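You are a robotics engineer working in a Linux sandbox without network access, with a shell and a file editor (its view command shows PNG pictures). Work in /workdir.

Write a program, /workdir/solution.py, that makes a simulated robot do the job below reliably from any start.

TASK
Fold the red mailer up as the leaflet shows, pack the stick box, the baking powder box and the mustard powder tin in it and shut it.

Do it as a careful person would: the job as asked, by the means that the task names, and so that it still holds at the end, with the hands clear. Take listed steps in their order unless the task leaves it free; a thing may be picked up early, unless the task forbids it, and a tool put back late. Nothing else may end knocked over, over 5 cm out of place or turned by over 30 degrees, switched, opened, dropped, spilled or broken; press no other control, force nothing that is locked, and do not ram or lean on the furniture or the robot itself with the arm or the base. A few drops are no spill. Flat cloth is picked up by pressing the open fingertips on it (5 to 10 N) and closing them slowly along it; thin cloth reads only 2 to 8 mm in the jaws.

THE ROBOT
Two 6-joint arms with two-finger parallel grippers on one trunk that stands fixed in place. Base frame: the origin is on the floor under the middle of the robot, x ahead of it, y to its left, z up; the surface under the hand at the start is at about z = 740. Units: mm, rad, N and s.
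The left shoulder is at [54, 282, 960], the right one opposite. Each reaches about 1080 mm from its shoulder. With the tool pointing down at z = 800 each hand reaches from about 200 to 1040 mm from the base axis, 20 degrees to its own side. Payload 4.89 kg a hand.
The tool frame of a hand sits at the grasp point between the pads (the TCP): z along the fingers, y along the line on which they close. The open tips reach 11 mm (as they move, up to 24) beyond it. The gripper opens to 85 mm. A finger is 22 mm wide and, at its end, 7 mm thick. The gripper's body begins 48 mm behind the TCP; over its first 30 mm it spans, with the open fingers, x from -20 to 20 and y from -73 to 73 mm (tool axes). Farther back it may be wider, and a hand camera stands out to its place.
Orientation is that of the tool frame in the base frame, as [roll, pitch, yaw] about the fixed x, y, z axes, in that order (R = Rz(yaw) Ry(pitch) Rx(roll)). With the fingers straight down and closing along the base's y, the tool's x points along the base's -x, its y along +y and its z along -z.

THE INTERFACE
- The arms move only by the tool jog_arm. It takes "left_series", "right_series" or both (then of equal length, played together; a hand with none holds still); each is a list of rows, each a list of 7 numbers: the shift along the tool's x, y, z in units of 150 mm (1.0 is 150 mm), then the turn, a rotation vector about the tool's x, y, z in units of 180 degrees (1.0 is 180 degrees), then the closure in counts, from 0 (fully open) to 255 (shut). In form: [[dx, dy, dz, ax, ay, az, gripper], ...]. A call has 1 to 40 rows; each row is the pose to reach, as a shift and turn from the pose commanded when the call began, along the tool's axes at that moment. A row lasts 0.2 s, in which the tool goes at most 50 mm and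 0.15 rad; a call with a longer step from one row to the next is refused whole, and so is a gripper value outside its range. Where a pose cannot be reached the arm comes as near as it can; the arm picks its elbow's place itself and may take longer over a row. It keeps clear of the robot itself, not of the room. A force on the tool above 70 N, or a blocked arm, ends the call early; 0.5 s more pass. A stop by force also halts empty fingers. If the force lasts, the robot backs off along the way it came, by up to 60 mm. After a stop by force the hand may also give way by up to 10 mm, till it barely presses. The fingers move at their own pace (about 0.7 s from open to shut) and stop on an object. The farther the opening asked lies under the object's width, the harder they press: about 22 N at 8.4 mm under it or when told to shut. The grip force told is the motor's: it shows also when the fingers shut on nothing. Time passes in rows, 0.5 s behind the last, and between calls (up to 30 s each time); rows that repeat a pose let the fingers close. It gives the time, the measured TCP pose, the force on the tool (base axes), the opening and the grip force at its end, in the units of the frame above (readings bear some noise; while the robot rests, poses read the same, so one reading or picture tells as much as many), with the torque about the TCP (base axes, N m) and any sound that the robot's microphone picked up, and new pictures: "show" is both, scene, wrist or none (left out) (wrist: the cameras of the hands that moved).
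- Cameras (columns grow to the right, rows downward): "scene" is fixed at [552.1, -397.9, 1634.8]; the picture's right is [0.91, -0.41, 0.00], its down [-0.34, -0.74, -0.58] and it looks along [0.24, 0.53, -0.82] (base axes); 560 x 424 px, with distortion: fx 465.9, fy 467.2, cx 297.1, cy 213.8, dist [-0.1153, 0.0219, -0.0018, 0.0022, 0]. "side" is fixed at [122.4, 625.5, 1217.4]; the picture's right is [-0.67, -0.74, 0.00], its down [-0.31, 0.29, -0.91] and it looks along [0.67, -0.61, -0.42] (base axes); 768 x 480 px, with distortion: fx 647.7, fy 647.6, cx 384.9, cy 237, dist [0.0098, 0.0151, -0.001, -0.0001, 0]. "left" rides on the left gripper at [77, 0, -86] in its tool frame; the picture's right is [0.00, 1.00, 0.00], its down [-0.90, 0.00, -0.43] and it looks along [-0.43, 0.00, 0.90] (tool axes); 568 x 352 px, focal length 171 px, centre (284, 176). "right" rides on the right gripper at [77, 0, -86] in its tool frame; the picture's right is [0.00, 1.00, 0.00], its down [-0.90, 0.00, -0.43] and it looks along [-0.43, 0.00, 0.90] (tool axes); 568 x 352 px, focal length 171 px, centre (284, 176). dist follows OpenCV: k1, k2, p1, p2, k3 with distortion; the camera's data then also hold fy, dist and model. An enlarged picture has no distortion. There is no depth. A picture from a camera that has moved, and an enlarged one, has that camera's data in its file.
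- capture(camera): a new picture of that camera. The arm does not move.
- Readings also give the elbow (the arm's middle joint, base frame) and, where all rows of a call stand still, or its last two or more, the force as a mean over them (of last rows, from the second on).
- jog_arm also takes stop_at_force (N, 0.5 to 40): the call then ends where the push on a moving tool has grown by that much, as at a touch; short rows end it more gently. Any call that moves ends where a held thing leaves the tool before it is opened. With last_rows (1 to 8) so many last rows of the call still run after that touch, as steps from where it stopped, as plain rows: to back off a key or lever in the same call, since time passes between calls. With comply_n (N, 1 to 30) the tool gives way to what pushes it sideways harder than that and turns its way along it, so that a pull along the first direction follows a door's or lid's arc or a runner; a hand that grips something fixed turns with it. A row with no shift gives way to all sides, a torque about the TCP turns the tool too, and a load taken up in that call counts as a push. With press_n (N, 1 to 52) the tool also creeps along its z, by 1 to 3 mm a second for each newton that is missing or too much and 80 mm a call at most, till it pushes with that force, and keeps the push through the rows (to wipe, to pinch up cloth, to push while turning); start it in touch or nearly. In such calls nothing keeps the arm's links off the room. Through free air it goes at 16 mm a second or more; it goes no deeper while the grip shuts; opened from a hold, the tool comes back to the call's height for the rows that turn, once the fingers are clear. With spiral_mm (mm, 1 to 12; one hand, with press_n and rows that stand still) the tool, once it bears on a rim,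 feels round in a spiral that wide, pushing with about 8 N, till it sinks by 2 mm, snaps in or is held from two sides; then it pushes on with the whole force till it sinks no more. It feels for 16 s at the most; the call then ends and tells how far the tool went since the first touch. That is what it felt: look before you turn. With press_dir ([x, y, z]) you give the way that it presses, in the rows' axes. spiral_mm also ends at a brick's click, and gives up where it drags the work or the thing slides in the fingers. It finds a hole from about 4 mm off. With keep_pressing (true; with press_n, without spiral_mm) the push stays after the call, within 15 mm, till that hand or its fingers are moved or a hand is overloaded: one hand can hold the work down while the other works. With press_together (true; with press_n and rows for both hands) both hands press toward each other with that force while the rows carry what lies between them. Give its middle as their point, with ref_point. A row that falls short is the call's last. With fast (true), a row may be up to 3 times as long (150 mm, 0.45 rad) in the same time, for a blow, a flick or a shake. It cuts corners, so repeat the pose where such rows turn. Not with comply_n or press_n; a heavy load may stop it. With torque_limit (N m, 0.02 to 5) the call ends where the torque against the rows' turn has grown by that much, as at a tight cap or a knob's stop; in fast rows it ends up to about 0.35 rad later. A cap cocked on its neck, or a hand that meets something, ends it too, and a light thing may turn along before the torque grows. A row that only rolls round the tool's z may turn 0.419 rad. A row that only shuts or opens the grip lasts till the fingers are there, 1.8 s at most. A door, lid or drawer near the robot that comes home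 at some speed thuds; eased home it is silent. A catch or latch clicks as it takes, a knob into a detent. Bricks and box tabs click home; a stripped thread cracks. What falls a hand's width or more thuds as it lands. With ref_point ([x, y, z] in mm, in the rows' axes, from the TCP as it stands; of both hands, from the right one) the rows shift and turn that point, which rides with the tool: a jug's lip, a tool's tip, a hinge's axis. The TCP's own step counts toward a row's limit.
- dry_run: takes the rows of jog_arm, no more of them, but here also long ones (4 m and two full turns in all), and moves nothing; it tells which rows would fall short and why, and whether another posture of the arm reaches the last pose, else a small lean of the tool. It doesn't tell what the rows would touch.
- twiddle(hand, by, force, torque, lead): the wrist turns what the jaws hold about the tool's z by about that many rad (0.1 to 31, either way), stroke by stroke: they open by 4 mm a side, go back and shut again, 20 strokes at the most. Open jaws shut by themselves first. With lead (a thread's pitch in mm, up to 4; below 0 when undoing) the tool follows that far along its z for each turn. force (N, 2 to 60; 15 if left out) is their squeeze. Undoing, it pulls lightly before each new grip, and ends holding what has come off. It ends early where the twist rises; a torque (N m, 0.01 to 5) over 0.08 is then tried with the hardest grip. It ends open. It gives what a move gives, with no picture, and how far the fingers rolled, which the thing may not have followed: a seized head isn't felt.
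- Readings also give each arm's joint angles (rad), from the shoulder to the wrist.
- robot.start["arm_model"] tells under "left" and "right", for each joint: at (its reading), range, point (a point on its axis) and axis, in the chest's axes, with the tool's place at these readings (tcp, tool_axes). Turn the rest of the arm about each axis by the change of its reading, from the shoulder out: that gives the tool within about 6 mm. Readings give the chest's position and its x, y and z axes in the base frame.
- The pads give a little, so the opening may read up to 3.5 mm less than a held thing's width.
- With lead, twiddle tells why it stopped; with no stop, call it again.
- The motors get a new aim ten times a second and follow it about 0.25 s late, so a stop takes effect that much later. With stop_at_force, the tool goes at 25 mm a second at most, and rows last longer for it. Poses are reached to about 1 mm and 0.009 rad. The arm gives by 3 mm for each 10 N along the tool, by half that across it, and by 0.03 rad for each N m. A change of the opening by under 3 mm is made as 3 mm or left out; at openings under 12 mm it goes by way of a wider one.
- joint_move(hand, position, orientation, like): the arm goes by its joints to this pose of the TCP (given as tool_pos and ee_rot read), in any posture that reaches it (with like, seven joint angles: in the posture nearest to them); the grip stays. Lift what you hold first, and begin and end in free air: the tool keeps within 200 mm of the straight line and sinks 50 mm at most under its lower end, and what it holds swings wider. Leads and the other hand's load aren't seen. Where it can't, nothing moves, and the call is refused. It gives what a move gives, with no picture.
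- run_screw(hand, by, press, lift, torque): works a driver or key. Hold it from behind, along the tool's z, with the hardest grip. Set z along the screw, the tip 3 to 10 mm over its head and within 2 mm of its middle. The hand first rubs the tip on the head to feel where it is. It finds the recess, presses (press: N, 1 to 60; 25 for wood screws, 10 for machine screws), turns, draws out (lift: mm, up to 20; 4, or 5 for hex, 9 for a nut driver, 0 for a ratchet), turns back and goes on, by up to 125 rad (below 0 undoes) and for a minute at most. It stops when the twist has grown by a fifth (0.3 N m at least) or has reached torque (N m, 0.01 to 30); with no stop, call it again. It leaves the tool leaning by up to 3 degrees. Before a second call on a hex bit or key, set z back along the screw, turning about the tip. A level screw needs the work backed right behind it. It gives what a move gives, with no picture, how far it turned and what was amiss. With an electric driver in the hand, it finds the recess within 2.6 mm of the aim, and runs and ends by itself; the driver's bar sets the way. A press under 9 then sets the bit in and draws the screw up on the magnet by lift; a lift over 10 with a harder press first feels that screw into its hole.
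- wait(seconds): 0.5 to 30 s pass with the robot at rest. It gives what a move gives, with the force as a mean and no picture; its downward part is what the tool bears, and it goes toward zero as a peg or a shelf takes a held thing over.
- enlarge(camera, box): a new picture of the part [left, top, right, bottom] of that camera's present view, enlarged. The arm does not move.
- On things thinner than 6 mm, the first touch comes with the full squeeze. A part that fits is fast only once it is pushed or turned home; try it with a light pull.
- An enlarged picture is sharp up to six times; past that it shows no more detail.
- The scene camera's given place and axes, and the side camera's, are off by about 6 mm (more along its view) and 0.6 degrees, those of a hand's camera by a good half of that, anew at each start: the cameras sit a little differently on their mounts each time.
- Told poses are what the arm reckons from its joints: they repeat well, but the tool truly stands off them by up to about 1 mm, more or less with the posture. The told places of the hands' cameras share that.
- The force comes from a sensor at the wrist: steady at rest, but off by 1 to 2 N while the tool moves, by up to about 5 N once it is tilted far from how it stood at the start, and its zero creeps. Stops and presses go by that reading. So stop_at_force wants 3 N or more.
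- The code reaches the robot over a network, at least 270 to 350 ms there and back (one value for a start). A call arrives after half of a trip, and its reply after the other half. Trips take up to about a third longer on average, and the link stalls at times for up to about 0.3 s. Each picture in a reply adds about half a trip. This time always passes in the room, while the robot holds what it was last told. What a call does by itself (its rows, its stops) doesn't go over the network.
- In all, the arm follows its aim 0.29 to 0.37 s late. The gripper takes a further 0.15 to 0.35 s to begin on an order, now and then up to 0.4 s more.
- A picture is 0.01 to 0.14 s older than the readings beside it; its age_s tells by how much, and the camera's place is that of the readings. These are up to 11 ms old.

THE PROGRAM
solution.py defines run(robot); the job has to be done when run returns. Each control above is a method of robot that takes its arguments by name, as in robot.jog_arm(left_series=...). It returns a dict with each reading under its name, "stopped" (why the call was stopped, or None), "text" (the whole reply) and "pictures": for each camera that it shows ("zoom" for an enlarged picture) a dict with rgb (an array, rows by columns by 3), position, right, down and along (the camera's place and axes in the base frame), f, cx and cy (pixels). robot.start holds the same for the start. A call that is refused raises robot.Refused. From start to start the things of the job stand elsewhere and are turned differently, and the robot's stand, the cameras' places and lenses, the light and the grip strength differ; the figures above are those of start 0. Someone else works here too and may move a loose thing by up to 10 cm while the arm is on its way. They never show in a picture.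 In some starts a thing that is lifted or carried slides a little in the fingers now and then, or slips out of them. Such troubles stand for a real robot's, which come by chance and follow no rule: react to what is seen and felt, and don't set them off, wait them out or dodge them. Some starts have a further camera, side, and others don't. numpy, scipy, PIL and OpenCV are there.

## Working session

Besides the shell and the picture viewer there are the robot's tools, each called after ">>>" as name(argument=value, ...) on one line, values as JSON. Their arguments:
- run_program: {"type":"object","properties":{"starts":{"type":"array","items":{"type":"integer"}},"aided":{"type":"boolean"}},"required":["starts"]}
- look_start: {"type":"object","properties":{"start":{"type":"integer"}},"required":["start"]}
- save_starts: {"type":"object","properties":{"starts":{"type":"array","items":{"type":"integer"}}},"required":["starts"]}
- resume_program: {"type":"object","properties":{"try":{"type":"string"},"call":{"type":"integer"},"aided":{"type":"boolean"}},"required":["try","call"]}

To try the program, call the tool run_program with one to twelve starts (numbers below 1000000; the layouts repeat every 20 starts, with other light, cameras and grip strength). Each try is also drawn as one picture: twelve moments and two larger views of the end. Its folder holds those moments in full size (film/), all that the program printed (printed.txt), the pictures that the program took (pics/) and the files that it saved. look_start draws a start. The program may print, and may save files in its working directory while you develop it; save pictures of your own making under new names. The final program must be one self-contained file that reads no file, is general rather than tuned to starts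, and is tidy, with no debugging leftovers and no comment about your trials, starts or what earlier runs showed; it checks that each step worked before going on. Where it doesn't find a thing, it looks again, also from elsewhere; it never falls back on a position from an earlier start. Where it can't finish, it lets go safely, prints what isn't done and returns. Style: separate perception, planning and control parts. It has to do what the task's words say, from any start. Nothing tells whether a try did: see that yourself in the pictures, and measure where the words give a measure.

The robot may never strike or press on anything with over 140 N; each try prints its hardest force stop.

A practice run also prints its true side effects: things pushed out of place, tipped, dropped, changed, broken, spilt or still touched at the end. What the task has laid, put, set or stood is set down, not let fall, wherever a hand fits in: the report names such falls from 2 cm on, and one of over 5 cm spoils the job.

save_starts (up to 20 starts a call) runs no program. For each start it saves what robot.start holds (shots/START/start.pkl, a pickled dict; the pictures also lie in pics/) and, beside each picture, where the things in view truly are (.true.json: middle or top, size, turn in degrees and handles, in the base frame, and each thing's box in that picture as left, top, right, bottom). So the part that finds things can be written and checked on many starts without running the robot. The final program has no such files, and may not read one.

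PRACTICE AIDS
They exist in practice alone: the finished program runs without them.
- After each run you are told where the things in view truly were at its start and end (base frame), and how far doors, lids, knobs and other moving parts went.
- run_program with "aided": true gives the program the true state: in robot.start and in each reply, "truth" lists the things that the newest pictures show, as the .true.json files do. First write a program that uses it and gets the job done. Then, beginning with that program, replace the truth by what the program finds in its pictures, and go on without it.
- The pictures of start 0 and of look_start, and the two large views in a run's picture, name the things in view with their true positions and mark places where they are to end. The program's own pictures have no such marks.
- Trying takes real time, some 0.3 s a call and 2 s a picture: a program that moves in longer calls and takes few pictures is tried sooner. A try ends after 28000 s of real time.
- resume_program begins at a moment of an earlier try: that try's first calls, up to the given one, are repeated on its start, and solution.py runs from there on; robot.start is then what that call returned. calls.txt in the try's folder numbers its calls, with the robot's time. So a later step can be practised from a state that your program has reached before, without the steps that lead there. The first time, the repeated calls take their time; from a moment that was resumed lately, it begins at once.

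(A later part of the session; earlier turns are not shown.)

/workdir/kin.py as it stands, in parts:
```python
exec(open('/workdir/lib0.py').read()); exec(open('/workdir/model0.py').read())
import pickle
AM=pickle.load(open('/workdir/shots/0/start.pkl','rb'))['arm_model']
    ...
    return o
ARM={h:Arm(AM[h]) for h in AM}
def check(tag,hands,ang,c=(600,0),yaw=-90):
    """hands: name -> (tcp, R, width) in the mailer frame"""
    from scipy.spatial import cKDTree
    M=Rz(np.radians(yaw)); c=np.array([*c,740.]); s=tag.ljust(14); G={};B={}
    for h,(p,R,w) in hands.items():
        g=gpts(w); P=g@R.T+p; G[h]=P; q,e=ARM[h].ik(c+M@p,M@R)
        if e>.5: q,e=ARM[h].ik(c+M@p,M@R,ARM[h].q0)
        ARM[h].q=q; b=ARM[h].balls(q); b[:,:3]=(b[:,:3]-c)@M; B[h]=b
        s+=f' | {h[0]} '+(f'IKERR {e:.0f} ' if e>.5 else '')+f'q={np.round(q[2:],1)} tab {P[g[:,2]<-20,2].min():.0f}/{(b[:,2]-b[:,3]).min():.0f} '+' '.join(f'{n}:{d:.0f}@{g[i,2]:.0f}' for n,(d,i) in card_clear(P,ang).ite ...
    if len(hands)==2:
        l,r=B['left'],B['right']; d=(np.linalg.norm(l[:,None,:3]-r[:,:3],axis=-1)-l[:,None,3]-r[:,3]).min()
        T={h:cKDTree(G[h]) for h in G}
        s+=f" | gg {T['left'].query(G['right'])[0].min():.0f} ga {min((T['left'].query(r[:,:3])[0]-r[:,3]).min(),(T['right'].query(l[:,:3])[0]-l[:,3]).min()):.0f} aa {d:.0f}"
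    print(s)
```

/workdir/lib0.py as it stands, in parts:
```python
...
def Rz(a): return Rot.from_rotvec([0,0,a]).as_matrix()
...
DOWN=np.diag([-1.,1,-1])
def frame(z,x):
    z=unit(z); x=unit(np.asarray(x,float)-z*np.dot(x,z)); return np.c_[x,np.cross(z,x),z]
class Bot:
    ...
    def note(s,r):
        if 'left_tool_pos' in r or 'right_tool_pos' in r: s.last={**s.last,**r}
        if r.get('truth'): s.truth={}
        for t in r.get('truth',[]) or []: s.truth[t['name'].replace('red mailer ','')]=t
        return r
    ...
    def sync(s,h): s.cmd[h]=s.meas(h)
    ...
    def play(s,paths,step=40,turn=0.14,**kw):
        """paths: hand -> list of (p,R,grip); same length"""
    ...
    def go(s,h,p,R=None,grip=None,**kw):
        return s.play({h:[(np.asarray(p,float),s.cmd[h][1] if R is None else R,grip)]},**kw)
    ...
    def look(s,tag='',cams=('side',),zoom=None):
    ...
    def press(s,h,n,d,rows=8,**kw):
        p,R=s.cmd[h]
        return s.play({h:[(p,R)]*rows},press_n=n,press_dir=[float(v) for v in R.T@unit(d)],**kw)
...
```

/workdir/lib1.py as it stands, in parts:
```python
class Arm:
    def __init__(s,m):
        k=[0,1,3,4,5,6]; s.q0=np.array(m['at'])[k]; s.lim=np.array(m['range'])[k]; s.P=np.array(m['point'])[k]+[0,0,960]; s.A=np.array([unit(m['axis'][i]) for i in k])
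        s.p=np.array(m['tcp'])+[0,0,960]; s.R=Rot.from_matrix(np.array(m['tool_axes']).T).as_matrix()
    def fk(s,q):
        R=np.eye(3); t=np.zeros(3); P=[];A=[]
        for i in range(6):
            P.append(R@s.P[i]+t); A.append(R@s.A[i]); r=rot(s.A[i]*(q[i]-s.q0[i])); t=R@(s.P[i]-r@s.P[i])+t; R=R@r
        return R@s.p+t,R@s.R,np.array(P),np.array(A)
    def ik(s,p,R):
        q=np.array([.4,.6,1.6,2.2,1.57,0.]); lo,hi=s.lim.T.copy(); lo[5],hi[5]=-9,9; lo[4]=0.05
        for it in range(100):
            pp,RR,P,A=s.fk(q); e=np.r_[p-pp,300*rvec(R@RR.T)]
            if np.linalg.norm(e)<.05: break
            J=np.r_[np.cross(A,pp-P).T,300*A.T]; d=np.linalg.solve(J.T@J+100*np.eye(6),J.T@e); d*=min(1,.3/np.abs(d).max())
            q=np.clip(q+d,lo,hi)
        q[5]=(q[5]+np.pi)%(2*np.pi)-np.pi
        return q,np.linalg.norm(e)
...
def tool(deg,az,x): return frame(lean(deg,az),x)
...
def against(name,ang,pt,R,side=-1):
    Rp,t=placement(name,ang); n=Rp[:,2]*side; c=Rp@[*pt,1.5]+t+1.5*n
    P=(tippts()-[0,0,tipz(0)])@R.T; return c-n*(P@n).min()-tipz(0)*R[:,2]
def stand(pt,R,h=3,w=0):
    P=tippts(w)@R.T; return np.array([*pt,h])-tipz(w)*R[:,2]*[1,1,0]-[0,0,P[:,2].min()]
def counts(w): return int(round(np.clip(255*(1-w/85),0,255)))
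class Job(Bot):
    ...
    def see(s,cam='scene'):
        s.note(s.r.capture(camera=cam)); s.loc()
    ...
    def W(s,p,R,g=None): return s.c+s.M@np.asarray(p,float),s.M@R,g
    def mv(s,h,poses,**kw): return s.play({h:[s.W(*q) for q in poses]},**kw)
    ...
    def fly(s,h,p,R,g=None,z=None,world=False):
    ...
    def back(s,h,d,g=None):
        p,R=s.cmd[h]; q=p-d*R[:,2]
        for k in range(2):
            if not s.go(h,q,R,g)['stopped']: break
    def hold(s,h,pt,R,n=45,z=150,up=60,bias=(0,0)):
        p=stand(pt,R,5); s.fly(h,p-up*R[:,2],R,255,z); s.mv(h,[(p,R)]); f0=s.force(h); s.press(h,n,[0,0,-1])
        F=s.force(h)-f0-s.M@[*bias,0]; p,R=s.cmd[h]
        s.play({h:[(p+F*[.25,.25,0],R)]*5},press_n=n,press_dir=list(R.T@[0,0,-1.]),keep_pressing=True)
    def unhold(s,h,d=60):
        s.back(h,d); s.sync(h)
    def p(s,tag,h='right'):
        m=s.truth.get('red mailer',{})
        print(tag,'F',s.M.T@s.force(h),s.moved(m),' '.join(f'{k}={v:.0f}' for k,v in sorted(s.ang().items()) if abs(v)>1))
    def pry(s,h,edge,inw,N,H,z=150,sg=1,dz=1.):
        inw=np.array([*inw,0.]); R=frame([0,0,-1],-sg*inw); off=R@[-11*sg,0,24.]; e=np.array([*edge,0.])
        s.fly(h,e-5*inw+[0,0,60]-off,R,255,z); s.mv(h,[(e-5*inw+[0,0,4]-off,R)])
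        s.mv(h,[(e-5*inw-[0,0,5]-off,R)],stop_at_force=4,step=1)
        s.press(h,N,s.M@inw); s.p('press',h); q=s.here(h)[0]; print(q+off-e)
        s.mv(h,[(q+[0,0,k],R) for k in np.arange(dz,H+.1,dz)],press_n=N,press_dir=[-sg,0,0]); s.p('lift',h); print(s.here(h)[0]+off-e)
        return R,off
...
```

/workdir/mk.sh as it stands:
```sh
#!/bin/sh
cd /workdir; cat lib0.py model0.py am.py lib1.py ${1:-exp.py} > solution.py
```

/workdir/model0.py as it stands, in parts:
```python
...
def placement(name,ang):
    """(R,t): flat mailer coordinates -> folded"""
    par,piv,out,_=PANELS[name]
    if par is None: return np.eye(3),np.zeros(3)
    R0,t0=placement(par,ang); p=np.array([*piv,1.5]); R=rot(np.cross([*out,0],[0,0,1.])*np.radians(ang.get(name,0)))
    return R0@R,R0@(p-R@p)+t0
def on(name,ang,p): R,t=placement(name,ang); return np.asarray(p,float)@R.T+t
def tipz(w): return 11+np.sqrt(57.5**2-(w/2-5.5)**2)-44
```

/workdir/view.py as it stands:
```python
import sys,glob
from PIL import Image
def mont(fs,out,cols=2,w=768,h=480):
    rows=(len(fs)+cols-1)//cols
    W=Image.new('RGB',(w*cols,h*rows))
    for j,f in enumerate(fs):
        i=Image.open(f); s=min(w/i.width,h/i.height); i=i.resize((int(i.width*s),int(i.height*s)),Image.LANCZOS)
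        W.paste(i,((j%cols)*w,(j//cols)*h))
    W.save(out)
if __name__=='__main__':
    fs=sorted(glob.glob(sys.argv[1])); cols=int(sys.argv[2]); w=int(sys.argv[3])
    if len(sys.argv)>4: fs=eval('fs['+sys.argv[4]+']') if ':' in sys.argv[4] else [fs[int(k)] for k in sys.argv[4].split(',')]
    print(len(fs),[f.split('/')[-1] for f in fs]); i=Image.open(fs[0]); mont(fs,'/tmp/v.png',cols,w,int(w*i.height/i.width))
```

```bash
cd /workdir && python3 - <<'E'
s=open('lib1.py').read()
s=s.replace("        s.press(h,N,s.M@inw); s.p('press',h)","        for n in [*range(6,N-3,8),N]: s.press(h,n,s.M@inw,rows=4)\n        s.p('press',h)")
open('lib1.py','w').write(s)
E
cat > exp.py <<'E'
def run(robot):
    b=Job(robot)
    b.play({'left':[([400,480,1050],DOWN)],'right':[([400,-480,1050],DOWN)]}); b.see(); b.p('start')
    b.hold('left',(10,15),tool(35,160,[0,-1,0]),bias=(0,6)); b.p('hold','left')
    R,off=b.pry('right',(30,-123),(0,1),22,26)
    ed=lambda t,d:(on('front',{'front':t},(30,-123,0))-[0,0,d]-off,R)
    b.mv('right',[ed(t,d) for t,d in ((30,1),(40,3),(50,6))],step=6); b.p('50')
    b.mv('right',[ed(t,d) for t,d in ((60,8),(70,10),(80,13))],step=10); b.p('80'); b.sync('right')
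    b.mv('right',[(against('front',{'front':t},(30,-56.5-52),R),R) for t in (100,110,120)]); b.p('120')
    b.mv('right',[(np.array([30,-58,50])-off,R),(np.array([30,-110,50])-off,R),(np.array([30,-110,110])-off,R)]); b.p('rel'); b.sync('right')
    R=frame([0,0,-1],[-1,0,0])
    b.fly('right',(30,-74,110),R,0); b.mv('right',[((30,-74,52),R,0),((30,-62,56),R,counts(50)),((30,-56.5,62),R,counts(10))]); b.p('near')
    b.mv('right',[((30,-56.5,62),R,255)]); b.p('pinch'); print(b.last['right_gripper_width'])
    b.unhold('left'); b.fly('left',[400,480,1050],DOWN,world=True); b.p('free')
    b.c=np.array([600,0,740.]); b.M=Rz(-np.pi/2)
    b.mv('right',[((30,-56.5,62),R)],step=10,turn=.04); b.p('moved')
    b.mv('right',[((30,-62,56),R,counts(50)),((30,-74,52),R,0),((30,-74,52),R,0),((30,-74,120),R,0)]); b.p('open')
    b.fly('right',[400,-480,1050],DOWN,world=True); b.see(); b.p('end')
E
./mk.sh
```

```text
(no output)
```

>>> run_program(starts=[3], aided=true)

```text
start 3: the program ran to its end; ended at 68 s after 27 calls; force stops 0; side effects: none; picture: runs/020_start3/film.png
truly, at the start (base frame, mm): red mailer middle [589.0, -41.0, 741.0], turned -79.0 degrees; stick box middle [727.0, 240.0, 749.0], turned 179.0 degrees; red mailer inside top [593.0, -40.0, 743.0], turned -79.0 degrees; baking powder box middle [676.0, -363.0, 749.0], turned -67.0 degrees; mustard powder tin middle [510.0, -275.0, 749.0], turned 58.0 degrees; red mailer right inner wall middle [627.0, -243.0, 741.0], turned to 0.0 degrees (shut 90.0, open 0.0); red mailer left inner wall middle [550.0, 160.0, 741.0], turned to 0.0 degrees (shut 90.0, open 0.0); red mailer right front ear middle [524.0, -176.0, 741.0], turned to -0.0 degrees (shut 90.0, open 0.0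); red mailer left back ear middle [653.0, 94.0, 741.0], turned to 0.0 degrees (shut 90.0, open 0.0); red mailer right wall top middle [621.0, -207.0, 741.0], turned to 0.0 degrees (shut 90.0, open 0.0); red mailer left wall top middle [557.0, 125.0, 741.0], turned to 0.0 degrees (shut 90.0, open 0.0); red mailer left lid wing middle [743.0, 102.0, 741.0], turned to 0.0 degrees (shut 90.0, open 0.0); red mailer left outer wall middle [564.0, 89.0, 741.0], turned to -0.0 degrees (shut 90.0, open 0.0); red mailer right outer wall middle [614.0, -171.0, 741.0], turned to -0.0 degrees (shut 90.0, open 0.0); red mailer left front ear middle [479.0, 60.0, 741.0], turned to -0.0 degrees (shut 90.0, open 0.0); red mailer right back ear middle [698.0, -142.0, 741.0], turned to 0.0 degrees (shut 90.0, open 0.0)
truly, at the end (base frame, mm): red mailer middle [604.0, 0.0, 742.0], turned -90.0 degrees; stick box middle [727.0, 240.0, 749.0], turned 179.0 degrees; red mailer inside top [608.0, 0.0, 743.0], turned -90.0 degrees; baking powder box middle [676.0, -363.0, 749.0], turned -67.0 degrees; mustard powder tin middle [510.0, -275.0, 749.0], turned 58.0 degrees
truly, parts that move: red mailer right inner wall turns from 90 (shut) to 0 (open) degrees: 0 at the start, 0 to 0 on the way, -0 at the end; red mailer left inner wall turns from 90 (shut) to 0 (open) degrees: 0 at the start, 0 to 0 on the way, 0 at the end; red mailer right front ear turns from 90 (shut) to 0 (open) degrees: -0 at the start, -0 to -0 on the way, 0 at the end; red mailer left back ear turns from 90 (shut) to 0 (open) degrees: 0 at the start, 0 to 0 on the way, 0 at the end; red mailer right wall top turns from 90 (shut) to 0 (open) degrees: 0 at the start, 0 to 0 on the way, -0 at the end; red mailer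 left wall top turns from 90 (shut) to 0 (open) degrees: 0 at the start, 0 to 0 on the way, 0 at the end; red mailer left lid wing turns from 90 (shut) to 0 (open) degrees: 0 at the start, 0 to 0 on the way, 0 at the end; red mailer left outer wall turns from 90 (shut) to 0 (open) degrees: -0 at the start, -0 to -0 on the way, 0 at the end
start F [-0.  -0.2  0.2] ([589.0, -41.0, 741.0], -79.0, 0) 
hold F [-0.8 -3.9 44.4]  
press F [  0.7 -19.6   7.3] ([590.0, -41.0, 741.0], -79.0, 0) 
[0.2 0.7 0.1]
lift F [  1.5 -19.5   3.2] ([591.0, -41.0, 741.0], -79.0, 0) front=22
[ 0.4  6.6 25.5]
50 F [  2.9 -18.   14.2]  front=49
80 F [-0.2 -3.   2.4]  front=83
120 F [-0.5 -2.7  1.3]  front=118
rel F [-0.4 -0.1  0.2]  front=59
near F [ 0.3 -1.1 -0.4]  front=84
pinch F [-1.4  3.4  0.3]  front=89
3.2
free F [-0.2 -0.4  2.1] ([589.0, -42.0, 741.0], -79.0, 0) front=90
moved F [ 0.1 -0.6  2.4] ([600.0, 0.0, 741.0], -90.0, 0) front=90
open F [-0.5  0.4 -0.1] ([604.0, 0.0, 742.0], -90.0, 0) front=59
end F [-0.8  0.2  0.4]
```

```bash
cd /workdir && cat > exp.py <<'E'
def run(robot):
    b=Job(robot); b.p('start')
    b.hold('left',(30,190),tool(35,180,[0,-1,0]),n=40); b.p('hold','left')
    R,off=b.pry('right',(149,189),(-1,0),14,22)
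    ed=lambda t,d:(on('wingR',{'wingR':t},(149,189,0))-[0,0,d]-off,R)
    b.mv('right',[ed(t,d) for t,d in ((30,1),(40,3),(50,6),(60,8),(70,10))],step=6); b.p('70')
    b.mv('right',[(np.array([165,189,45])-off,R)]); b.p('rel'); b.sync('right')
    b.unhold('left'); b.hold('left',(-30,-10),tool(35,180,[0,-1,0]),n=30,z=100); b.p('hold','left')
    K=np.array([(12,60,0,108),(20,60,5,88),(45,60,22,70),(70,58,32,70),(90,55,38,70),(115,45,35,70),(135,35,25,60),(175,30,20,60)],float)
    def pose(t):
        l,az,X=[np.interp(t,K[:,0],K[:,i]) for i in (1,2,3)]; R=tool(l,az,[-1,0,0])
        return against('lid',{'back':t},(X,190),R),R
    R=tool(60,0,[-1,0,0])
    b.fly('right',stand((185,190),R,40),R,255); b.mv('right',[(stand((185,190),R,2),R),(stand((130,190),R,2),R)],step=15); b.p('under')
    Z=(b.W((100,150,40),R)[0],220); b.look('',zoom=Z); b.see()
    t0=12
    for t in (12,20,45,70,100):
        b.mv('right',[pose(x) for x in np.linspace(t0,t,5)],step=10); t0=t; b.p(f'{t}')
        if t in (20,70): b.look('',zoom=Z); b.see()
    b.mv('right',[pose(x) for x in np.linspace(100,45,8)],step=20); b.p('back')
    b.unhold('left'); b.hold('left',(-200,0),tool(25,180,[0,-1,0]),n=30,z=110); b.p('hold','left')
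    t0=45
    for t in (100,130,150,162):
        b.mv('right',[pose(x) for x in np.linspace(t0,t,6)],step=20); t0=t; b.p(f'{t}')
    b.look('',zoom=Z); b.see()
    b.mv('right',[pose(x) for x in np.linspace(162,70,12)],step=25); b.p('back')
    b.back('right',120); b.look('',zoom=Z); b.see(); b.p('end')
E
./mk.sh
```

```text
(no output)
```

>>> resume_program(try="020_start3", call=27, aided=true)

```text
start 3: the program ran to its end; ended at 170 s after 49 calls; force stops 0; side effects: gift box left inner is still touched; picture: runs/021_start3/film.png
truly, at the start (base frame, mm): red mailer middle [589.0, -41.0, 741.0], turned -79.0 degrees; stick box middle [727.0, 240.0, 749.0], turned 179.0 degrees; red mailer inside top [593.0, -40.0, 743.0], turned -79.0 degrees; baking powder box middle [676.0, -363.0, 749.0], turned -67.0 degrees; mustard powder tin middle [510.0, -275.0, 749.0], turned 58.0 degrees; red mailer right inner wall middle [627.0, -243.0, 741.0], turned to 0.0 degrees (shut 90.0, open 0.0); red mailer left inner wall middle [550.0, 160.0, 741.0], turned to 0.0 degrees (shut 90.0, open 0.0); red mailer right front ear middle [524.0, -176.0, 741.0], turned to -0.0 degrees (shut 90.0, open 0.0); red mailer left back ear middle [653.0, 94.0, 741.0], turned to 0.0 degrees (shut 90.0, open 0.0); red mailer right wall top middle [621.0, -207.0, 741.0], turned to 0.0 degrees (shut 90.0, open 0.0); red mailer left wall top middle [557.0, 125.0, 741.0], turned to 0.0 degrees (shut 90.0, open 0.0); red mailer left lid wing middle [743.0, 102.0, 741.0], turned to 0.0 degrees (shut 90.0, open 0.0); red mailer left outer wall middle [564.0, 89.0, 741.0], turned to -0.0 degrees (shut 90.0, open 0.0); red mailer right outer wall middle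 [614.0, -171.0, 741.0], turned to -0.0 degrees (shut 90.0, open 0.0); red mailer left front ear middle [479.0, 60.0, 741.0], turned to -0.0 degrees (shut 90.0, open 0.0); red mailer right back ear middle [698.0, -142.0, 741.0], turned to 0.0 degrees (shut 90.0, open 0.0)
truly, at the end (base frame, mm): red mailer middle [602.0, 11.0, 742.0], turned -89.0 degrees; stick box middle [727.0, 240.0, 749.0], turned 179.0 degrees; red mailer inside top [606.0, 11.0, 743.0], turned -89.0 degrees; baking powder box middle [676.0, -363.0, 749.0], turned -67.0 degrees; mustard powder tin middle [510.0, -275.0, 749.0], turned 58.0 degrees; red mailer left inner wall middle [599.0, 216.0, 741.0], turned to 0.6 degrees (shut 90.0, open 0.0); red mailer left wall top middle [600.0, 180.0, 741.0], turned to -0.5 degrees (shut 90.0, open 0.0); red mailer left outer wall middle [600.0, 143.0, 741.0], turned to -0.0 degrees (shut 90.0, open 0.0); red mailer left front ear middle [527.0, 130.0, 769.0], turned to 0.0 degrees (shut 90.0, open 0.0); red mailer left back ear middle [689.0, 132.0, 742.0], turned to 0.2 degrees (shut 90.0, open 0.0); red mailer right lid wing middle [781.0, -88.0, 761.0], turned to 53.6 degrees (shut 90.0, open 0.0); red mailer left lid wing middle [779.0, 125.0, 742.0], turned to 0.2 degrees (shut 90.0, open 0.0); red mailer front wall middle [528.0, 10.0, 770.0], turned to 58.6 degrees (shut 90.0, open 0.0); red mailer right back ear middle [692.0, -108.0, 742.0], turned to 0.2 degrees (shut 90.0, open 0.0); red mailer back wall middle [692.0, 12.0, 742.0], turned to 0.0 degrees (shut 90.0, open 0.0); red mailer lid middle [780.0, 13.0, 742.0], turned to -0.0 degrees (shut 90.0, open 0.0)
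truly, parts that move: red mailer right inner wall turns from 90 (shut) to 0 (open) degrees: 0 at the start, 0 to 0 on the way, 0 at the end; red mailer left inner wall turns from 90 (shut) to 0 (open) degrees: 0 at the start, 0 to 0.6 on the way, 0.6 at the end; red mailer right front ear turns from 90 (shut) to 0 (open) degrees: -0 at the start, -0 to -0 on the way, 0 at the end; red mailer left back ear turns from 90 (shut) to 0 (open) degrees: 0 at the start, 0 to 0.2 on the way, 0.2 at the end; red mailer right wall top turns from 90 (shut) to 0 (open) degrees: 0 at the start, 0 to 0 on the way, 0 at the end; red mailer left wall top turns from 90 (shut) to 0 (open) degrees: 0 at the start, -0.5 to 0 on the way, -0.5 at the end; red mailer left lid wing turns from 90 (shut) to 0 (open) degrees: 0 at the start, 0 to 0.2 on the way, 0.2 at the end; red mailer left outer wall turns from 90 (shut) to 0 (open) degrees: -0 at the start, -0 to -0 on the way, -0 at the end
start F [-0.6  0.3  0.5] ([604.0, 0.0, 742.0], -90.0, 0) 
hold F [ 2.8 -4.3 39.6]  
press F [14.4 -0.9  1.9]  
[-5.1 -1.   0.4]
lift F [11.3 -0.1  2.9]  wingR=24
[-9.8 -0.8 23. ]
70 F [ 1.4 -0.6  1. ]  wingR=72
rel F [-0.6  0.   0.5]  wingR=34
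hold F [ 2.  -3.1 29.3] ([602.0, 8.0, 741.0], -89.0, 0) front=59 wingR=34
under F [-0.7 -0.4  2.4]  front=59 wingR=34
 [602.0, 8.0, 741.0] -89.0 0 FW=59 RLW=34
12 F [ 0.5 -0.2  2.7]  front=59 wingR=56
20 F [ 1.2 -0.4  1.7]  back=4 front=59 lid=1 wingR=99
 [602.0, 8.0, 741.0] -89.0 0 BW=4 FW=59 L=1 RLW=99
45 F [-1.6 -0.5  3.6]  front=59 wingR=54
70 F [-1.8 -0.2  3.4]  front=59 wingR=54
 [602.0, 8.0, 741.0] -89.0 0 FW=59 RLW=54
100 F [-2.  -0.2  3.6]  front=59
back F [-1.6 -0.3  3. ]  front=59 wingR=54
hold F [ 2.1 -2.  28.3] ([602.0, 11.0, 742.0], -89.0, 0) wingR=54
100 F [-2.1 -0.2  3.7]  wingR=54
130 F [-1.5  0.4  2.8]  front=59
150 F [-1.6  0.5  2.4]  front=59
162 F [-1.7  0.3  2.5]  front=59
 [602.0, 11.0, 742.0] -89.0 0 FW=59
back F [-2.3 -0.4  4.3]  wingR=54
 [602.0, 11.0, 742.0] -89.0 0 FW=59 RLW=54
end F [-2.  -0.8  4. ]  front=59 wingR=54
```

```bash
cd /workdir && python3 - <<'E'
s=open('kin.py').read()
s=s.replace("exec(open('/workdir/model0.py').read())","exec(open('/workdir/model0.py').read()); exec(open('/workdir/lib1.py').read())")
s=s.replace("class Arm:","class Arm2:").replace("ARM={h:Arm(AM[h])","ARM={h:Arm2(AM[h])")
s=s.replace("q,e=ARM[h].ik(c+M@p,M@R)\n        if e>.5: q,e=ARM[h].ik(c+M@p,M@R,ARM[h].q0)","q,e=Arm(AM[h]).ik(c+M@p,M@R)")
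s=s.replace("np.round(q[2:],1)","str(np.round(q[2:],1))")
open('kin.py','w').write(s)
s=open('lib1.py').read()
s=s.replace("        s.back(h,d); s.sync(h)","        s.go(h,s.cmd[h][0]+[0,0,30],step=15); s.sync(h); s.back(h,d)")
open('lib1.py','w').write(s)
E
cat > d1.py <<'E'
exec(open('/workdir/kin.py').read())
RH=tool(35,180,[0,-1,0]); H=(stand((-30,-10),RH),RH,0)
for sg in (1,-1):
  for th in (0,25,50,75,100):
    ang={'back':th,'wingR':60,'front':60}
    Rp,t=placement('wingR',ang); R=Rp@frame([-1,0,0],[0,sg,0]); p=Rp@[87+25,189,1.5]+t-24*R[:,2]
    check(f'{sg} {th}',{'left':H,'right':(p,R,40 if th<30 else 4)},ang)
E
python3 d1.py
```

```text
1 0            | l q=[1.9 2.7 1.  0.2] tab 29/75 base:0@24 | r q=[ 1.3  2.3  1.  -3.1] tab 41/98  | gg 204 ga 223 aa 257
1 25           | l q=[1.9 2.7 1.  0.2] tab 29/75 base:0@24 | r q=[ 1.7  2.9  1.1 -3.1] tab 88/141  | gg 163 ga 189 aa 227
1 50           | l q=[1.9 2.7 1.  0.2] tab 29/75 base:0@24 | r q=[ 2.   3.6  1.1 -3.1] tab 123/141 wingR:0@24 | gg 136 ga 168 aa 206
1 75           | l q=[1.9 2.7 1.  0.2] tab 29/75 base:0@24 | r q=[ 2.1  4.3  1.2 -3.1] tab 108/53 wingR:0@-13 | gg 123 ga 159 aa 198
1 100          | l q=[1.9 2.7 1.  0.2] tab 29/75 base:0@24 lid:9@-104 wingL:-1@-141 | r IKERR 74 q=[2.  4.8 1.2 3.1] tab 36/-57 wingR:0@-4 | gg 123 ga 161 aa 201
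-1 0           | l q=[1.9 2.7 1.  0.2] tab 29/75 base:0@24 | r q=[1.3 2.3 1.  0.1] tab 41/98  | gg 181 ga 216 aa 257
-1 25          | l q=[1.9 2.7 1.  0.2] tab 29/75 base:0@24 | r q=[1.7 2.9 1.1 0.1] tab 88/141  | gg 162 ga 189 aa 227
-1 50          | l q=[1.9 2.7 1.  0.2] tab 29/75 base:0@24 | r q=[2.  3.6 1.1 0.1] tab 90/141 wingR:0@7 | gg 136 ga 168 aa 206
-1 75          | l q=[1.9 2.7 1.  0.2] tab 29/75 base:0@24 | r q=[2.1 4.3 1.2 0. ] tab 55/53 wingR:0@-13 | gg 123 ga 159 aa 198
-1 100         | l q=[1.9 2.7 1.  0.2] tab 29/75 base:0@24 lid:9@-104 wingL:-1@-141 | r IKERR 74 q=[ 2.   4.8  1.2 -0. ] tab 2/-57 wingR:0@-13 fearR:-1@-75 outerR:6@-92 topR:6@-95 innerR:7@-97 | gg 123 ga 161 aa 201
```

```bash
cd /workdir && cat > exp.py <<'E'
def run(robot):
    b=Job(robot); b.p('start')
    b.hold('left',(30,190),tool(35,180,[0,-1,0]),n=40); b.p('hold','left')
    R,off=b.pry('right',(149,189),(-1,0),14,22)
    ed=lambda t,d:(on('wingR',{'wingR':t},(149,189,0))-[0,0,d]-off,R)
    b.mv('right',[ed(t,d) for t,d in ((30,1),(40,3),(50,6),(60,8),(70,10),(80,13))],step=6); b.p('80'); b.sync('right')
    b.mv('right',[(against('wingR',{'wingR':t},(87+48,189),R),R) for t in (95,105)]); b.p('105')
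    b.mv('right',[(np.array([100,189,48])-off,R),(np.array([140,189,48])-off,R)]); b.p('rel'); b.sync('right')
    b.unhold('left'); b.p('unhold'); b.hold('left',(-30,-10),tool(35,180,[0,-1,0]),n=30,z=100); b.p('hold','left'); b.see()
    def grab(th,r=25,w=0):
        Rp,t=placement('wingR',{'back':th,'wingR':55}); R=Rp@frame([-1,0,0],[0,-1,0]); return Rp@[87+r,189,1.5]+t-tipz(w)*R[:,2],R
    b.fly('right',*grab(0,85,40),counts(40),z=110); b.mv('right',[grab(0,27,40)]); b.p('astride')
    b.mv('right',[(*grab(0),255)]); b.p('pinch'); print(b.last['right_gripper_width'])
    Z=(b.W((100,150,40),R)[0],220); t0=0
    for t in (20,45,70):
        b.mv('right',[grab(x) for x in np.linspace(t0,t,6)],step=10); t0=t; b.p(f'{t}')
    b.look('',zoom=Z); b.see()
    b.mv('right',[grab(x) for x in np.linspace(70,35,6)],step=20); b.p('back')
    b.mv('right',[(*grab(35),counts(40))]*3+[grab(35,85,40)]); b.p('off')
    b.unhold('left'); b.p('unhold'); b.hold('left',(-200,0),tool(25,180,[0,-1,0]),n=30,z=110); b.p('hold','left'); b.see()
    K=np.array([(12,60,0,70),(20,60,5,70),(45,60,22,70),(70,58,32,70),(90,55,38,70),(115,45,35,70),(135,35,25,60),(175,30,20,60)],float)
    def pose(t):
        l,az,X=[np.interp(t,K[:,0],K[:,i]) for i in (1,2,3)]; R=tool(l,az,[-1,0,0])
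        return against('lid',{'back':t},(X,190),R),R
    p,R=pose(20)
    b.fly('right',p+[110,0,20],R,255); b.mv('right',[(p+[90,0,0],R),(p,R)],step=25); b.p('under'); t0=20
    for t in (45,70,100,130,150,162):
        b.mv('right',[pose(x) for x in np.linspace(t0,t,6)],step=20); t0=t; b.p(f'{t}')
    b.look('',zoom=Z); b.see()
    b.mv('right',[pose(x) for x in np.linspace(162,70,12)],step=25); b.p('back')
    b.back('right',120); b.look('',zoom=Z); b.see(); b.p('end')
E
./mk.sh
```

```text
(no output)
```

>>> resume_program(try="020_start3", call=27, aided=true)

```text
start 3: the program ran to its end; ended at 180 s after 53 calls; force stops 0; side effects: gift box left inner is still touched; picture: runs/022_start3/film.png
truly, at the start (base frame, mm): red mailer middle [589.0, -41.0, 741.0], turned -79.0 degrees; stick box middle [727.0, 240.0, 749.0], turned 179.0 degrees; red mailer inside top [593.0, -40.0, 743.0], turned -79.0 degrees; baking powder box middle [676.0, -363.0, 749.0], turned -67.0 degrees; mustard powder tin middle [510.0, -275.0, 749.0], turned 58.0 degrees; red mailer right inner wall middle [627.0, -243.0, 741.0], turned to 0.0 degrees (shut 90.0, open 0.0); red mailer left inner wall middle [550.0, 160.0, 741.0], turned to 0.0 degrees (shut 90.0, open 0.0); red mailer right front ear middle [524.0, -176.0, 741.0], turned to -0.0 degrees (shut 90.0, open 0.0); red mailer left back ear middle [653.0, 94.0, 741.0], turned to 0.0 degrees (shut 90.0, open 0.0); red mailer right wall top middle [621.0, -207.0, 741.0], turned to 0.0 degrees (shut 90.0, open 0.0); red mailer left wall top middle [557.0, 125.0, 741.0], turned to 0.0 degrees (shut 90.0, open 0.0); red mailer left lid wing middle [743.0, 102.0, 741.0], turned to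 0.0 degrees (shut 90.0, open 0.0); red mailer left outer wall middle [564.0, 89.0, 741.0], turned to -0.0 degrees (shut 90.0, open 0.0); red mailer right outer wall middle [614.0, -171.0, 741.0], turned to -0.0 degrees (shut 90.0, open 0.0); red mailer left front ear middle [479.0, 60.0, 741.0], turned to -0.0 degrees (shut 90.0, open 0.0); red mailer right back ear middle [698.0, -142.0, 741.0], turned to 0.0 degrees (shut 90.0, open 0.0)
truly, at the end (base frame, mm): red mailer middle [601.0, 0.0, 741.0], turned -90.0 degrees; stick box middle [727.0, 240.0, 749.0], turned 179.0 degrees; red mailer inside top [605.0, 0.0, 743.0], turned -90.0 degrees; baking powder box middle [676.0, -363.0, 749.0], turned -67.0 degrees; mustard powder tin middle [510.0, -275.0, 749.0], turned 58.0 degrees; red mailer left inner wall middle [602.0, 205.0, 741.0], turned to 0.8 degrees (shut 90.0, open 0.0); red mailer left wall top middle [602.0, 169.0, 741.0], turned to -0.7 degrees (shut 90.0, open 0.0); red mailer left outer wall middle [601.0, 132.0, 741.0], turned to -0.0 degrees (shut 90.0, open 0.0); red mailer left back ear middle [663.0, 120.0, 773.0], turned to -1.3 degrees (shut 90.0, open 0.0); red mailer left front ear middle [522.0, 120.0, 764.0], turned to 0.0 degrees (shut 90.0, open 0.0); red mailer left lid wing middle [660.0, 112.0, 862.0], turned to 0.1 degrees (shut 90.0, open 0.0); red mailer right lid wing middle [644.0, -106.0, 860.0], turned to 40.3 degrees (shut 90.0, open 0.0); red mailer right back ear middle [663.0, -120.0, 773.0], turned to -1.3 degrees (shut 90.0, open 0.0); red mailer tuck flap middle [648.0, 0.0, 946.0], turned to 0.3 degrees (shut 90.0, open 0.0); red mailer back wall middle [663.0, 0.0, 775.0], turned to 81.9 degrees (shut 90.0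, open 0.0); red mailer lid middle [660.0, 0.0, 862.0], turned to 16.0 degrees (shut 90.0, open 0.0)
truly, parts that move: red mailer right inner wall turns from 90 (shut) to 0 (open) degrees: 0 at the start, 0 to 0 on the way, -0 at the end; red mailer left inner wall turns from 90 (shut) to 0 (open) degrees: 0 at the start, 0 to 1.3 on the way, 0.8 at the end; red mailer right front ear turns from 90 (shut) to 0 (open) degrees: -0 at the start, -4.2 to -0 on the way, -4.1 at the end; red mailer left back ear turns from 90 (shut) to 0 (open) degrees: 0 at the start, -14.2 to 0.1 on the way, -1.3 at the end; red mailer right wall top turns from 90 (shut) to 0 (open) degrees: 0 at the start, 0 to 0 on the way, -0 at the end; red mailer left wall top turns from 90 (shut) to 0 (open) degrees: 0 at the start, -0.7 to 1.6 on the way, -0.7 at the end; red mailer left lid wing turns from 90 (shut) to 0 (open) degrees: 0 at the start, 0 to 0.1 on the way, 0.1 at the end; red mailer left outer wall turns from 90 (shut) to 0 (open) degrees: -0 at the start, -0 to 2.3 on the way, -0 at the end
start F [-0.6  0.3  0.5] ([604.0, 0.0, 742.0], -90.0, 0) 
hold F [ 2.5 -4.4 39.7]  
press F [14.2 -0.4  1.8]  
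[-5.5 -0.7  0.1]
lift F [10.9 -0.5  3.1]  wingR=24
[-10.1  -0.7  23.3]
80 F [1.  0.2 0.8]  wingR=82
105 F [ 1.3 -0.2  0. ]  wingR=104
rel F [-0.5 -0.1  0.8]  wingR=52
unhold F [-0.8  0.   1. ] ([603.0, 0.0, 742.0], -90.0, 0) wingR=52
hold F [ 1.7 -3.  28.9] ([603.0, 0.0, 741.0], -90.0, 0) front=59 wingR=52
astride F [-1.   0.4  1.9]  front=59 wingR=52
pinch F [-2.8  0.   3.3]  front=59 wingR=55
2.8
20 F [-1.5  0.4 -3.4]  back=18 front=59 lid=2 wingR=55
45 F [ 0.8  3.5 -2.1]  back=44 front=59 lid=2 wingR=55
70 F [1.4 2.8 0.2]  back=69 front=59 lid=2 wingR=55
 [603.0, 0.0, 741.0] -90.0 0 BW=69 FW=59 L=2 RLW=55
back F [-2.1  1.5  1.8]  back=35 front=59 wingR=55
off F [0.5 0.3 0.3]  back=30 front=59 wingR=52
unhold F [0.2 0.3 0. ] ([602.0, 0.0, 742.0], -90.0, 0) back=30 front=59 wingR=52
hold F [ 1.1 -3.  30.1]  wingR=52
under F [-1.2 -0.4  2.8]  back=30 wingR=52
45 F [-1.6  0.3  3.1] ([602.0, 1.0, 749.0], -90.0, 3) back=43 innerL=1 outerL=2 wingR=52
70 F [-1.3  1.4  3.7] ([602.0, 1.0, 752.0], -90.0, 5) back=66 innerL=1 lid=4 outerL=2 topL=1 wingR=52
100 F [-1.8  1.3  3.2] ([602.0, 1.0, 754.0], -90.0, 5) back=98 innerL=1 lid=5 outerL=2 topL=2 wingR=52
130 F [-1.3  1.5  2.9] ([602.0, 0.0, 742.0], -90.0, 0) bearL=-1 lid=5 wingR=52
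150 F [-2.5  3.5  5.1]  bearL=-5 fearR=-2 front=52 lid=20 wingR=41
162 F [-2.2  3.  10.1] ([601.0, 0.0, 742.0], -90.0, 0) bearL=-12 fearR=-4 front=40 lid=35 wingR=26
 [601.0, 0.0, 742.0] -90.0 0 FW=40 LBE=-13 L=35 RFE=-4 RLW=25
back F [-1.9 -0.3  3.5] ([601.0, 0.0, 741.0], -90.0, 0) back=82 bearL=-1 bearR=-1 lid=16 wingR=40
 [601.0, 0.0, 741.0] -90.0 0 BW=82 LBE=-1 L=16 RBE=-1 RLW=40
end F [-2.3 -0.6  3.8]  back=82 bearL=-1 bearR=-1 lid=16 wingR=40
```

```bash
cd /workdir && python3 view.py 'runs/022_start3/pics/*zoom.png' 3 560; tail -22 runs/022_start3/calls.txt | tr '\n' ';'
```

```text
3 ['077_zoom.png', '100_zoom.png', '104_zoom.png']
59 140.2 s jog_arm;60 141.6 s jog_arm;61 143.0 s jog_arm;62 146.0 s jog_arm;63 147.4 s jog_arm;64 150.0 s jog_arm;65 152.0 s jog_arm;66 152.3 s capture;67 157.5 s jog_arm;68 159.7 s jog_arm;69 162.0 s jog_arm;70 164.2 s jog_arm;71 166.4 s jog_arm;72 168.6 s jog_arm;73 170.8 s jog_arm;74 173.0 s jog_arm;75 173.3 s enlarge;76 173.8 s capture;77 177.3 s jog_arm;78 179.1 s jog_arm;79 179.4 s enlarge;80 179.9 s capture;
```

View /tmp/v.png

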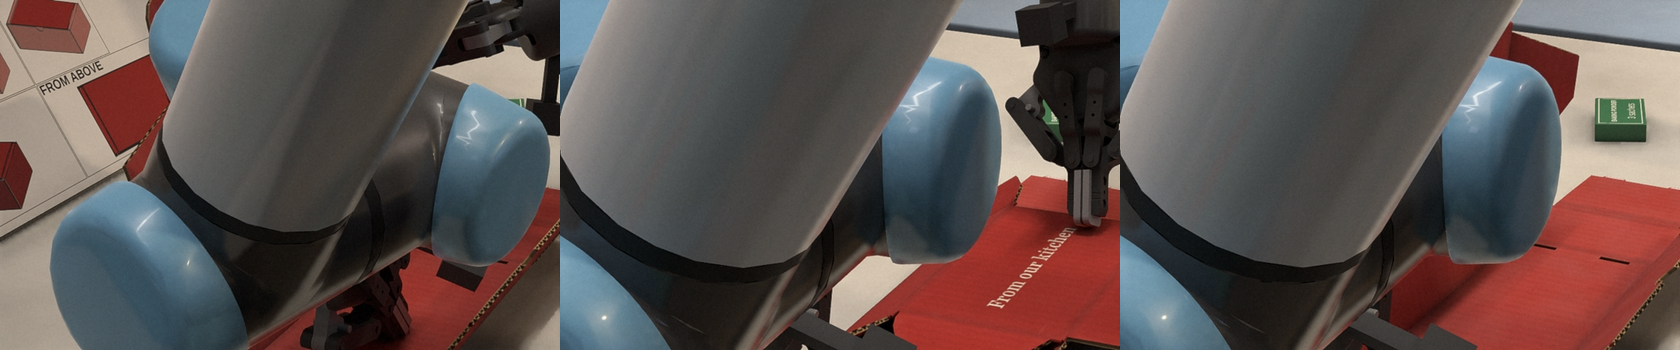

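```bash
cd /workdir && cat >> lib1.py <<'E'
def lid_pose(t):
    K=np.array([(20,60,5,70,190),(45,60,22,70,190),(70,58,32,70,190),(90,55,38,65,185),(120,40,35,40,138),(150,30,25,20,135)],float)
    l,az,X,Y=[np.interp(t,K[:,0],K[:,i]) for i in (1,2,3,4)]; R=tool(l,az,[-1,0,0])
    return against('lid',{'back':t},(X,Y),R),R
def front_pose(t):
    R=tool(np.interp(t,(40,90,150),(50,30,15)),-80,[0,-1,0])
    return against('front',{'front':t},(-30,-56.5-np.interp(t,(40,90),(54,50))),R),R
def ear_pose(s,fb,t,wall=80):
    y=-1 if fb=='f' else 1; n=fb+'ear'+('R' if s>0 else 'L')
    az=np.interp(t,(0,60,160),(0,0,-18 if y>0 else 10)); R=tool(np.interp(t,(60,160),(50,44)),az if s>0 else 180-az,[0,-1,0])
    return against(n,{'front':wall,'back':wall,n:t},(s*(95+np.interp(t,(20,70),(44,37))),y*(56.5+13)),R),R
E
cat > d1.py <<'E'
exec(open('/workdir/kin.py').read())
RH=tool(25,180,[0,-1,0]); H=(stand((-200,0),RH),RH,0)
for t in (90,105,120,150): check(f'lid {t}',{'left':H,'right':(*lid_pose(t),0)},{'back':t,'wingR':50,'front':58})
for t in (30,45,70,100,150): check(f'front {t}',{'left':H,'right':(*front_pose(t),0)},{'back':80,'wingR':40,'front':t})
for fb in 'fb':
  for t in (-20,0,30,60,90,125,160): check(f'{fb} {t}',{'right':(*ear_pose(1,fb,t),0)},{'back':80,'wingR':40,'front':80,'fearR':90,fb+'earR':max(t,0)})
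for t in (-20,0,30,60,90,125,160): check(f'L {t}',{'left':(*ear_pose(-1,'b',t),0)},{'back':80,'wingR':40,'front':80,'fearL':90,'bearL':max(t,0)})
E
python3 d1.py | cut -c1-200
```

```text
lid 90         | l q=[ 2.   2.6  1.1 -0.1] tab 36/86 innerL:0@24 | r q=[1.2 1.3 0.8 1.6] tab 131/162 lid:0@24 wingR:6@9 | gg 244 ga 280 aa 355
lid 105        | l q=[ 2.   2.6  1.1 -0.1] tab 36/86 innerL:0@24 | r q=[1.4 1.6 0.9 1.7] tab 115/155 lid:0@24 | gg 225 ga 262 aa 325
lid 120        | l q=[ 2.   2.6  1.1 -0.1] tab 36/86 innerL:0@24 | r q=[1.5 1.8 1.  1.7] tab 94/138 back:8@24 lid:-0@24 | gg 213 ga 244 aa 296
lid 150        | l q=[ 2.   2.6  1.1 -0.1] tab 36/86 innerL:0@24 | r q=[1.7 2.2 1.1 1.8] tab 75/123 back:6@24 lid:0@24 | gg 171 ga 200 aa 258
front 30       | l q=[ 2.   2.6  1.1 -0.1] tab 36/86 innerL:0@24 | r q=[2.1 3.7 2.  0.7] tab 3/61 front:-1@11 | gg 160 ga 197 aa 242
front 45       | l q=[ 2.   2.6  1.1 -0.1] tab 36/86 innerL:0@24 | r q=[2.1 3.7 2.  0.7] tab 22/79 front:0@19 | gg 155 ga 192 aa 235
front 70       | l q=[ 2.   2.6  1.1 -0.1] tab 36/86 innerL:0@24 | r q=[2.1 3.3 1.9 0.6] tab 62/111 front:-0@24 | gg 145 ga 176 aa 212
front 100      | l q=[ 2.   2.6  1.1 -0.1] tab 36/86 innerL:0@24 | r q=[2.  3.  1.8 0.6] tab 84/131 front:0@24 | gg 124 ga 152 aa 187
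front 150      | l q=[ 2.   2.6  1.1 -0.1] tab 36/86 innerL:0@24 | r q=[1.8 2.7 1.7 0.5] tab 69/119 front:0@24 | gg 93 ga 127 aa 158
f -20          | r q=[ 2.3  2.7  0.7 -0.2] tab 18/55 fearR:7@-18
f 0            | r q=[ 2.2  2.7  0.7 -0.2] tab 20/57 fearR:-1@6 outerR:6@24
f 30           | r q=[ 2.2  2.6  0.7 -0.2] tab 24/61 fearR:0@24 outerR:10@24
f 60           | r q=[ 2.1  2.7  0.7 -0.1] tab 28/65 fearR:-0@24
f 90           | r q=[ 2.   2.6  0.7 -0.1] tab 31/69 fearR:0@24
f 125          | r q=[ 2.   2.6  0.8 -0. ] tab 32/73 fearR:-0@24
f 160          | r q=[ 2.   2.5  0.8 -0. ] tab 32/74 base:11@24 front:11@24 fearR:-0@24
b -20          | r q=[ 1.8  2.5  0.7 -0.1] tab 18/55 bearR:7@-18
b 0            | r q=[ 1.8  2.5  0.7 -0.1] tab 20/57 bearR:-1@7 outerR:6@24
b 30           | r q=[ 1.9  2.5  0.7 -0.1] tab 24/61 bearR:0@24 outerR:10@24
b 60           | r q=[ 1.9  2.6  0.7 -0.1] tab 28/65 bearR:-0@24
b 90           | r q=[2.  2.8 0.7 0. ] tab 30/69 wingR:5@-63 bearR:-0@24
b 125          | r q=[2.  3.  0.8 0.2] tab 32/73 wingR:4@-71 bearR:0@24
b 160          | r q=[2.  3.1 0.9 0.3] tab 31/74 base:11@24 back:11@24 wingR:-1@-64 bearR:-0@24
L -20          | l q=[ 1.8  2.5  0.7 -0.1] tab 18/55 wingL:8@-64 bearL:7@-18
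L 0            | l q=[ 1.8  2.5  0.7 -0.1] tab 20/57 bearL:-1@7 outerL:6@24
L 30           | l q=[ 1.9  2.5  0.7 -0.1] tab 24/61 bearL:0@24 outerL:10@24
L 60           | l q=[ 1.9  2.6  0.7 -0.1] tab 28/65 bearL:-0@24
L 90           | l q=[2.  2.8 0.7 0. ] tab 30/69 bearL:-0@24
L 125          | l q=[2.  3.  0.8 0.2] tab 32/73 bearL:0@24
L 160          | l q=[2.  3.1 0.9 0.3] tab 31/74 base:11@24 back:11@24 bearL:-0@24
```

```bash
cd /workdir && python3 - <<'E'
s=open('lib1.py').read()
s+='''
def both(b,tag):
    T={}
    for cam in ('scene','right','left'):
        b.note(b.r.capture(camera=cam)); T.update(b.truth)
    b.truth=T; b.p(tag)
'''
s=s.replace("(0,0,-18 if y>0 else 10)","(0,0,-22 if y>0 else 10)")
open('lib1.py','w').write(s)
E
cat > exp.py <<'E'
def run(robot):
    b=Job(robot); b.p('start')
    p,R=lid_pose(20)
    b.fly('right',p+[110,0,20],R,255); b.mv('right',[(p+[90,0,0],R),(p,R)],step=25); t0=20
    for t in (100,130,140,148):
        b.mv('right',[lid_pose(x) for x in np.linspace(t0,t,int(t-t0)//8+2)],step=15); t0=t; b.p(f'{t}')
    b.mv('right',[lid_pose(x) for x in np.linspace(148,65,12)],step=25); b.p('back')
    b.back('right',130)
    p,R=front_pose(38); b.fly('right',p+[0,-40,30],R,z=140); b.mv('right',[(p+[0,-25,5],R),(p,R)],step=15); t0=38; b.p('under')
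    for t in (90,130,140,150):
        b.mv('right',[front_pose(x) for x in np.linspace(t0,t,int(t-t0)//8+2)],step=8); t0=t; b.p(f'{t}')
    b.mv('right',[front_pose(x) for x in np.linspace(150,65,10)],step=15); b.back('right',70); b.p('back'); b.see()
    for fb in 'fb':
        p,R=ear_pose(1,fb,-25); b.fly('right',p+[60,0,50],R,z=120); b.mv('right',[(p+[45,0,5],R),(p,R)],step=20); t0=-25
        for t in (20,60,100,135,162):
            b.mv('right',[ear_pose(1,fb,x) for x in np.linspace(t0,t,6)],step=8); t0=t; b.p(f'{fb} {t}')
        b.mv('right',[ear_pose(1,fb,x) for x in np.linspace(162,70,9)],step=15); b.back('right',70); b.p('back')
    both(b,'end')
E
./mk.sh
```

```text
(no output)
```

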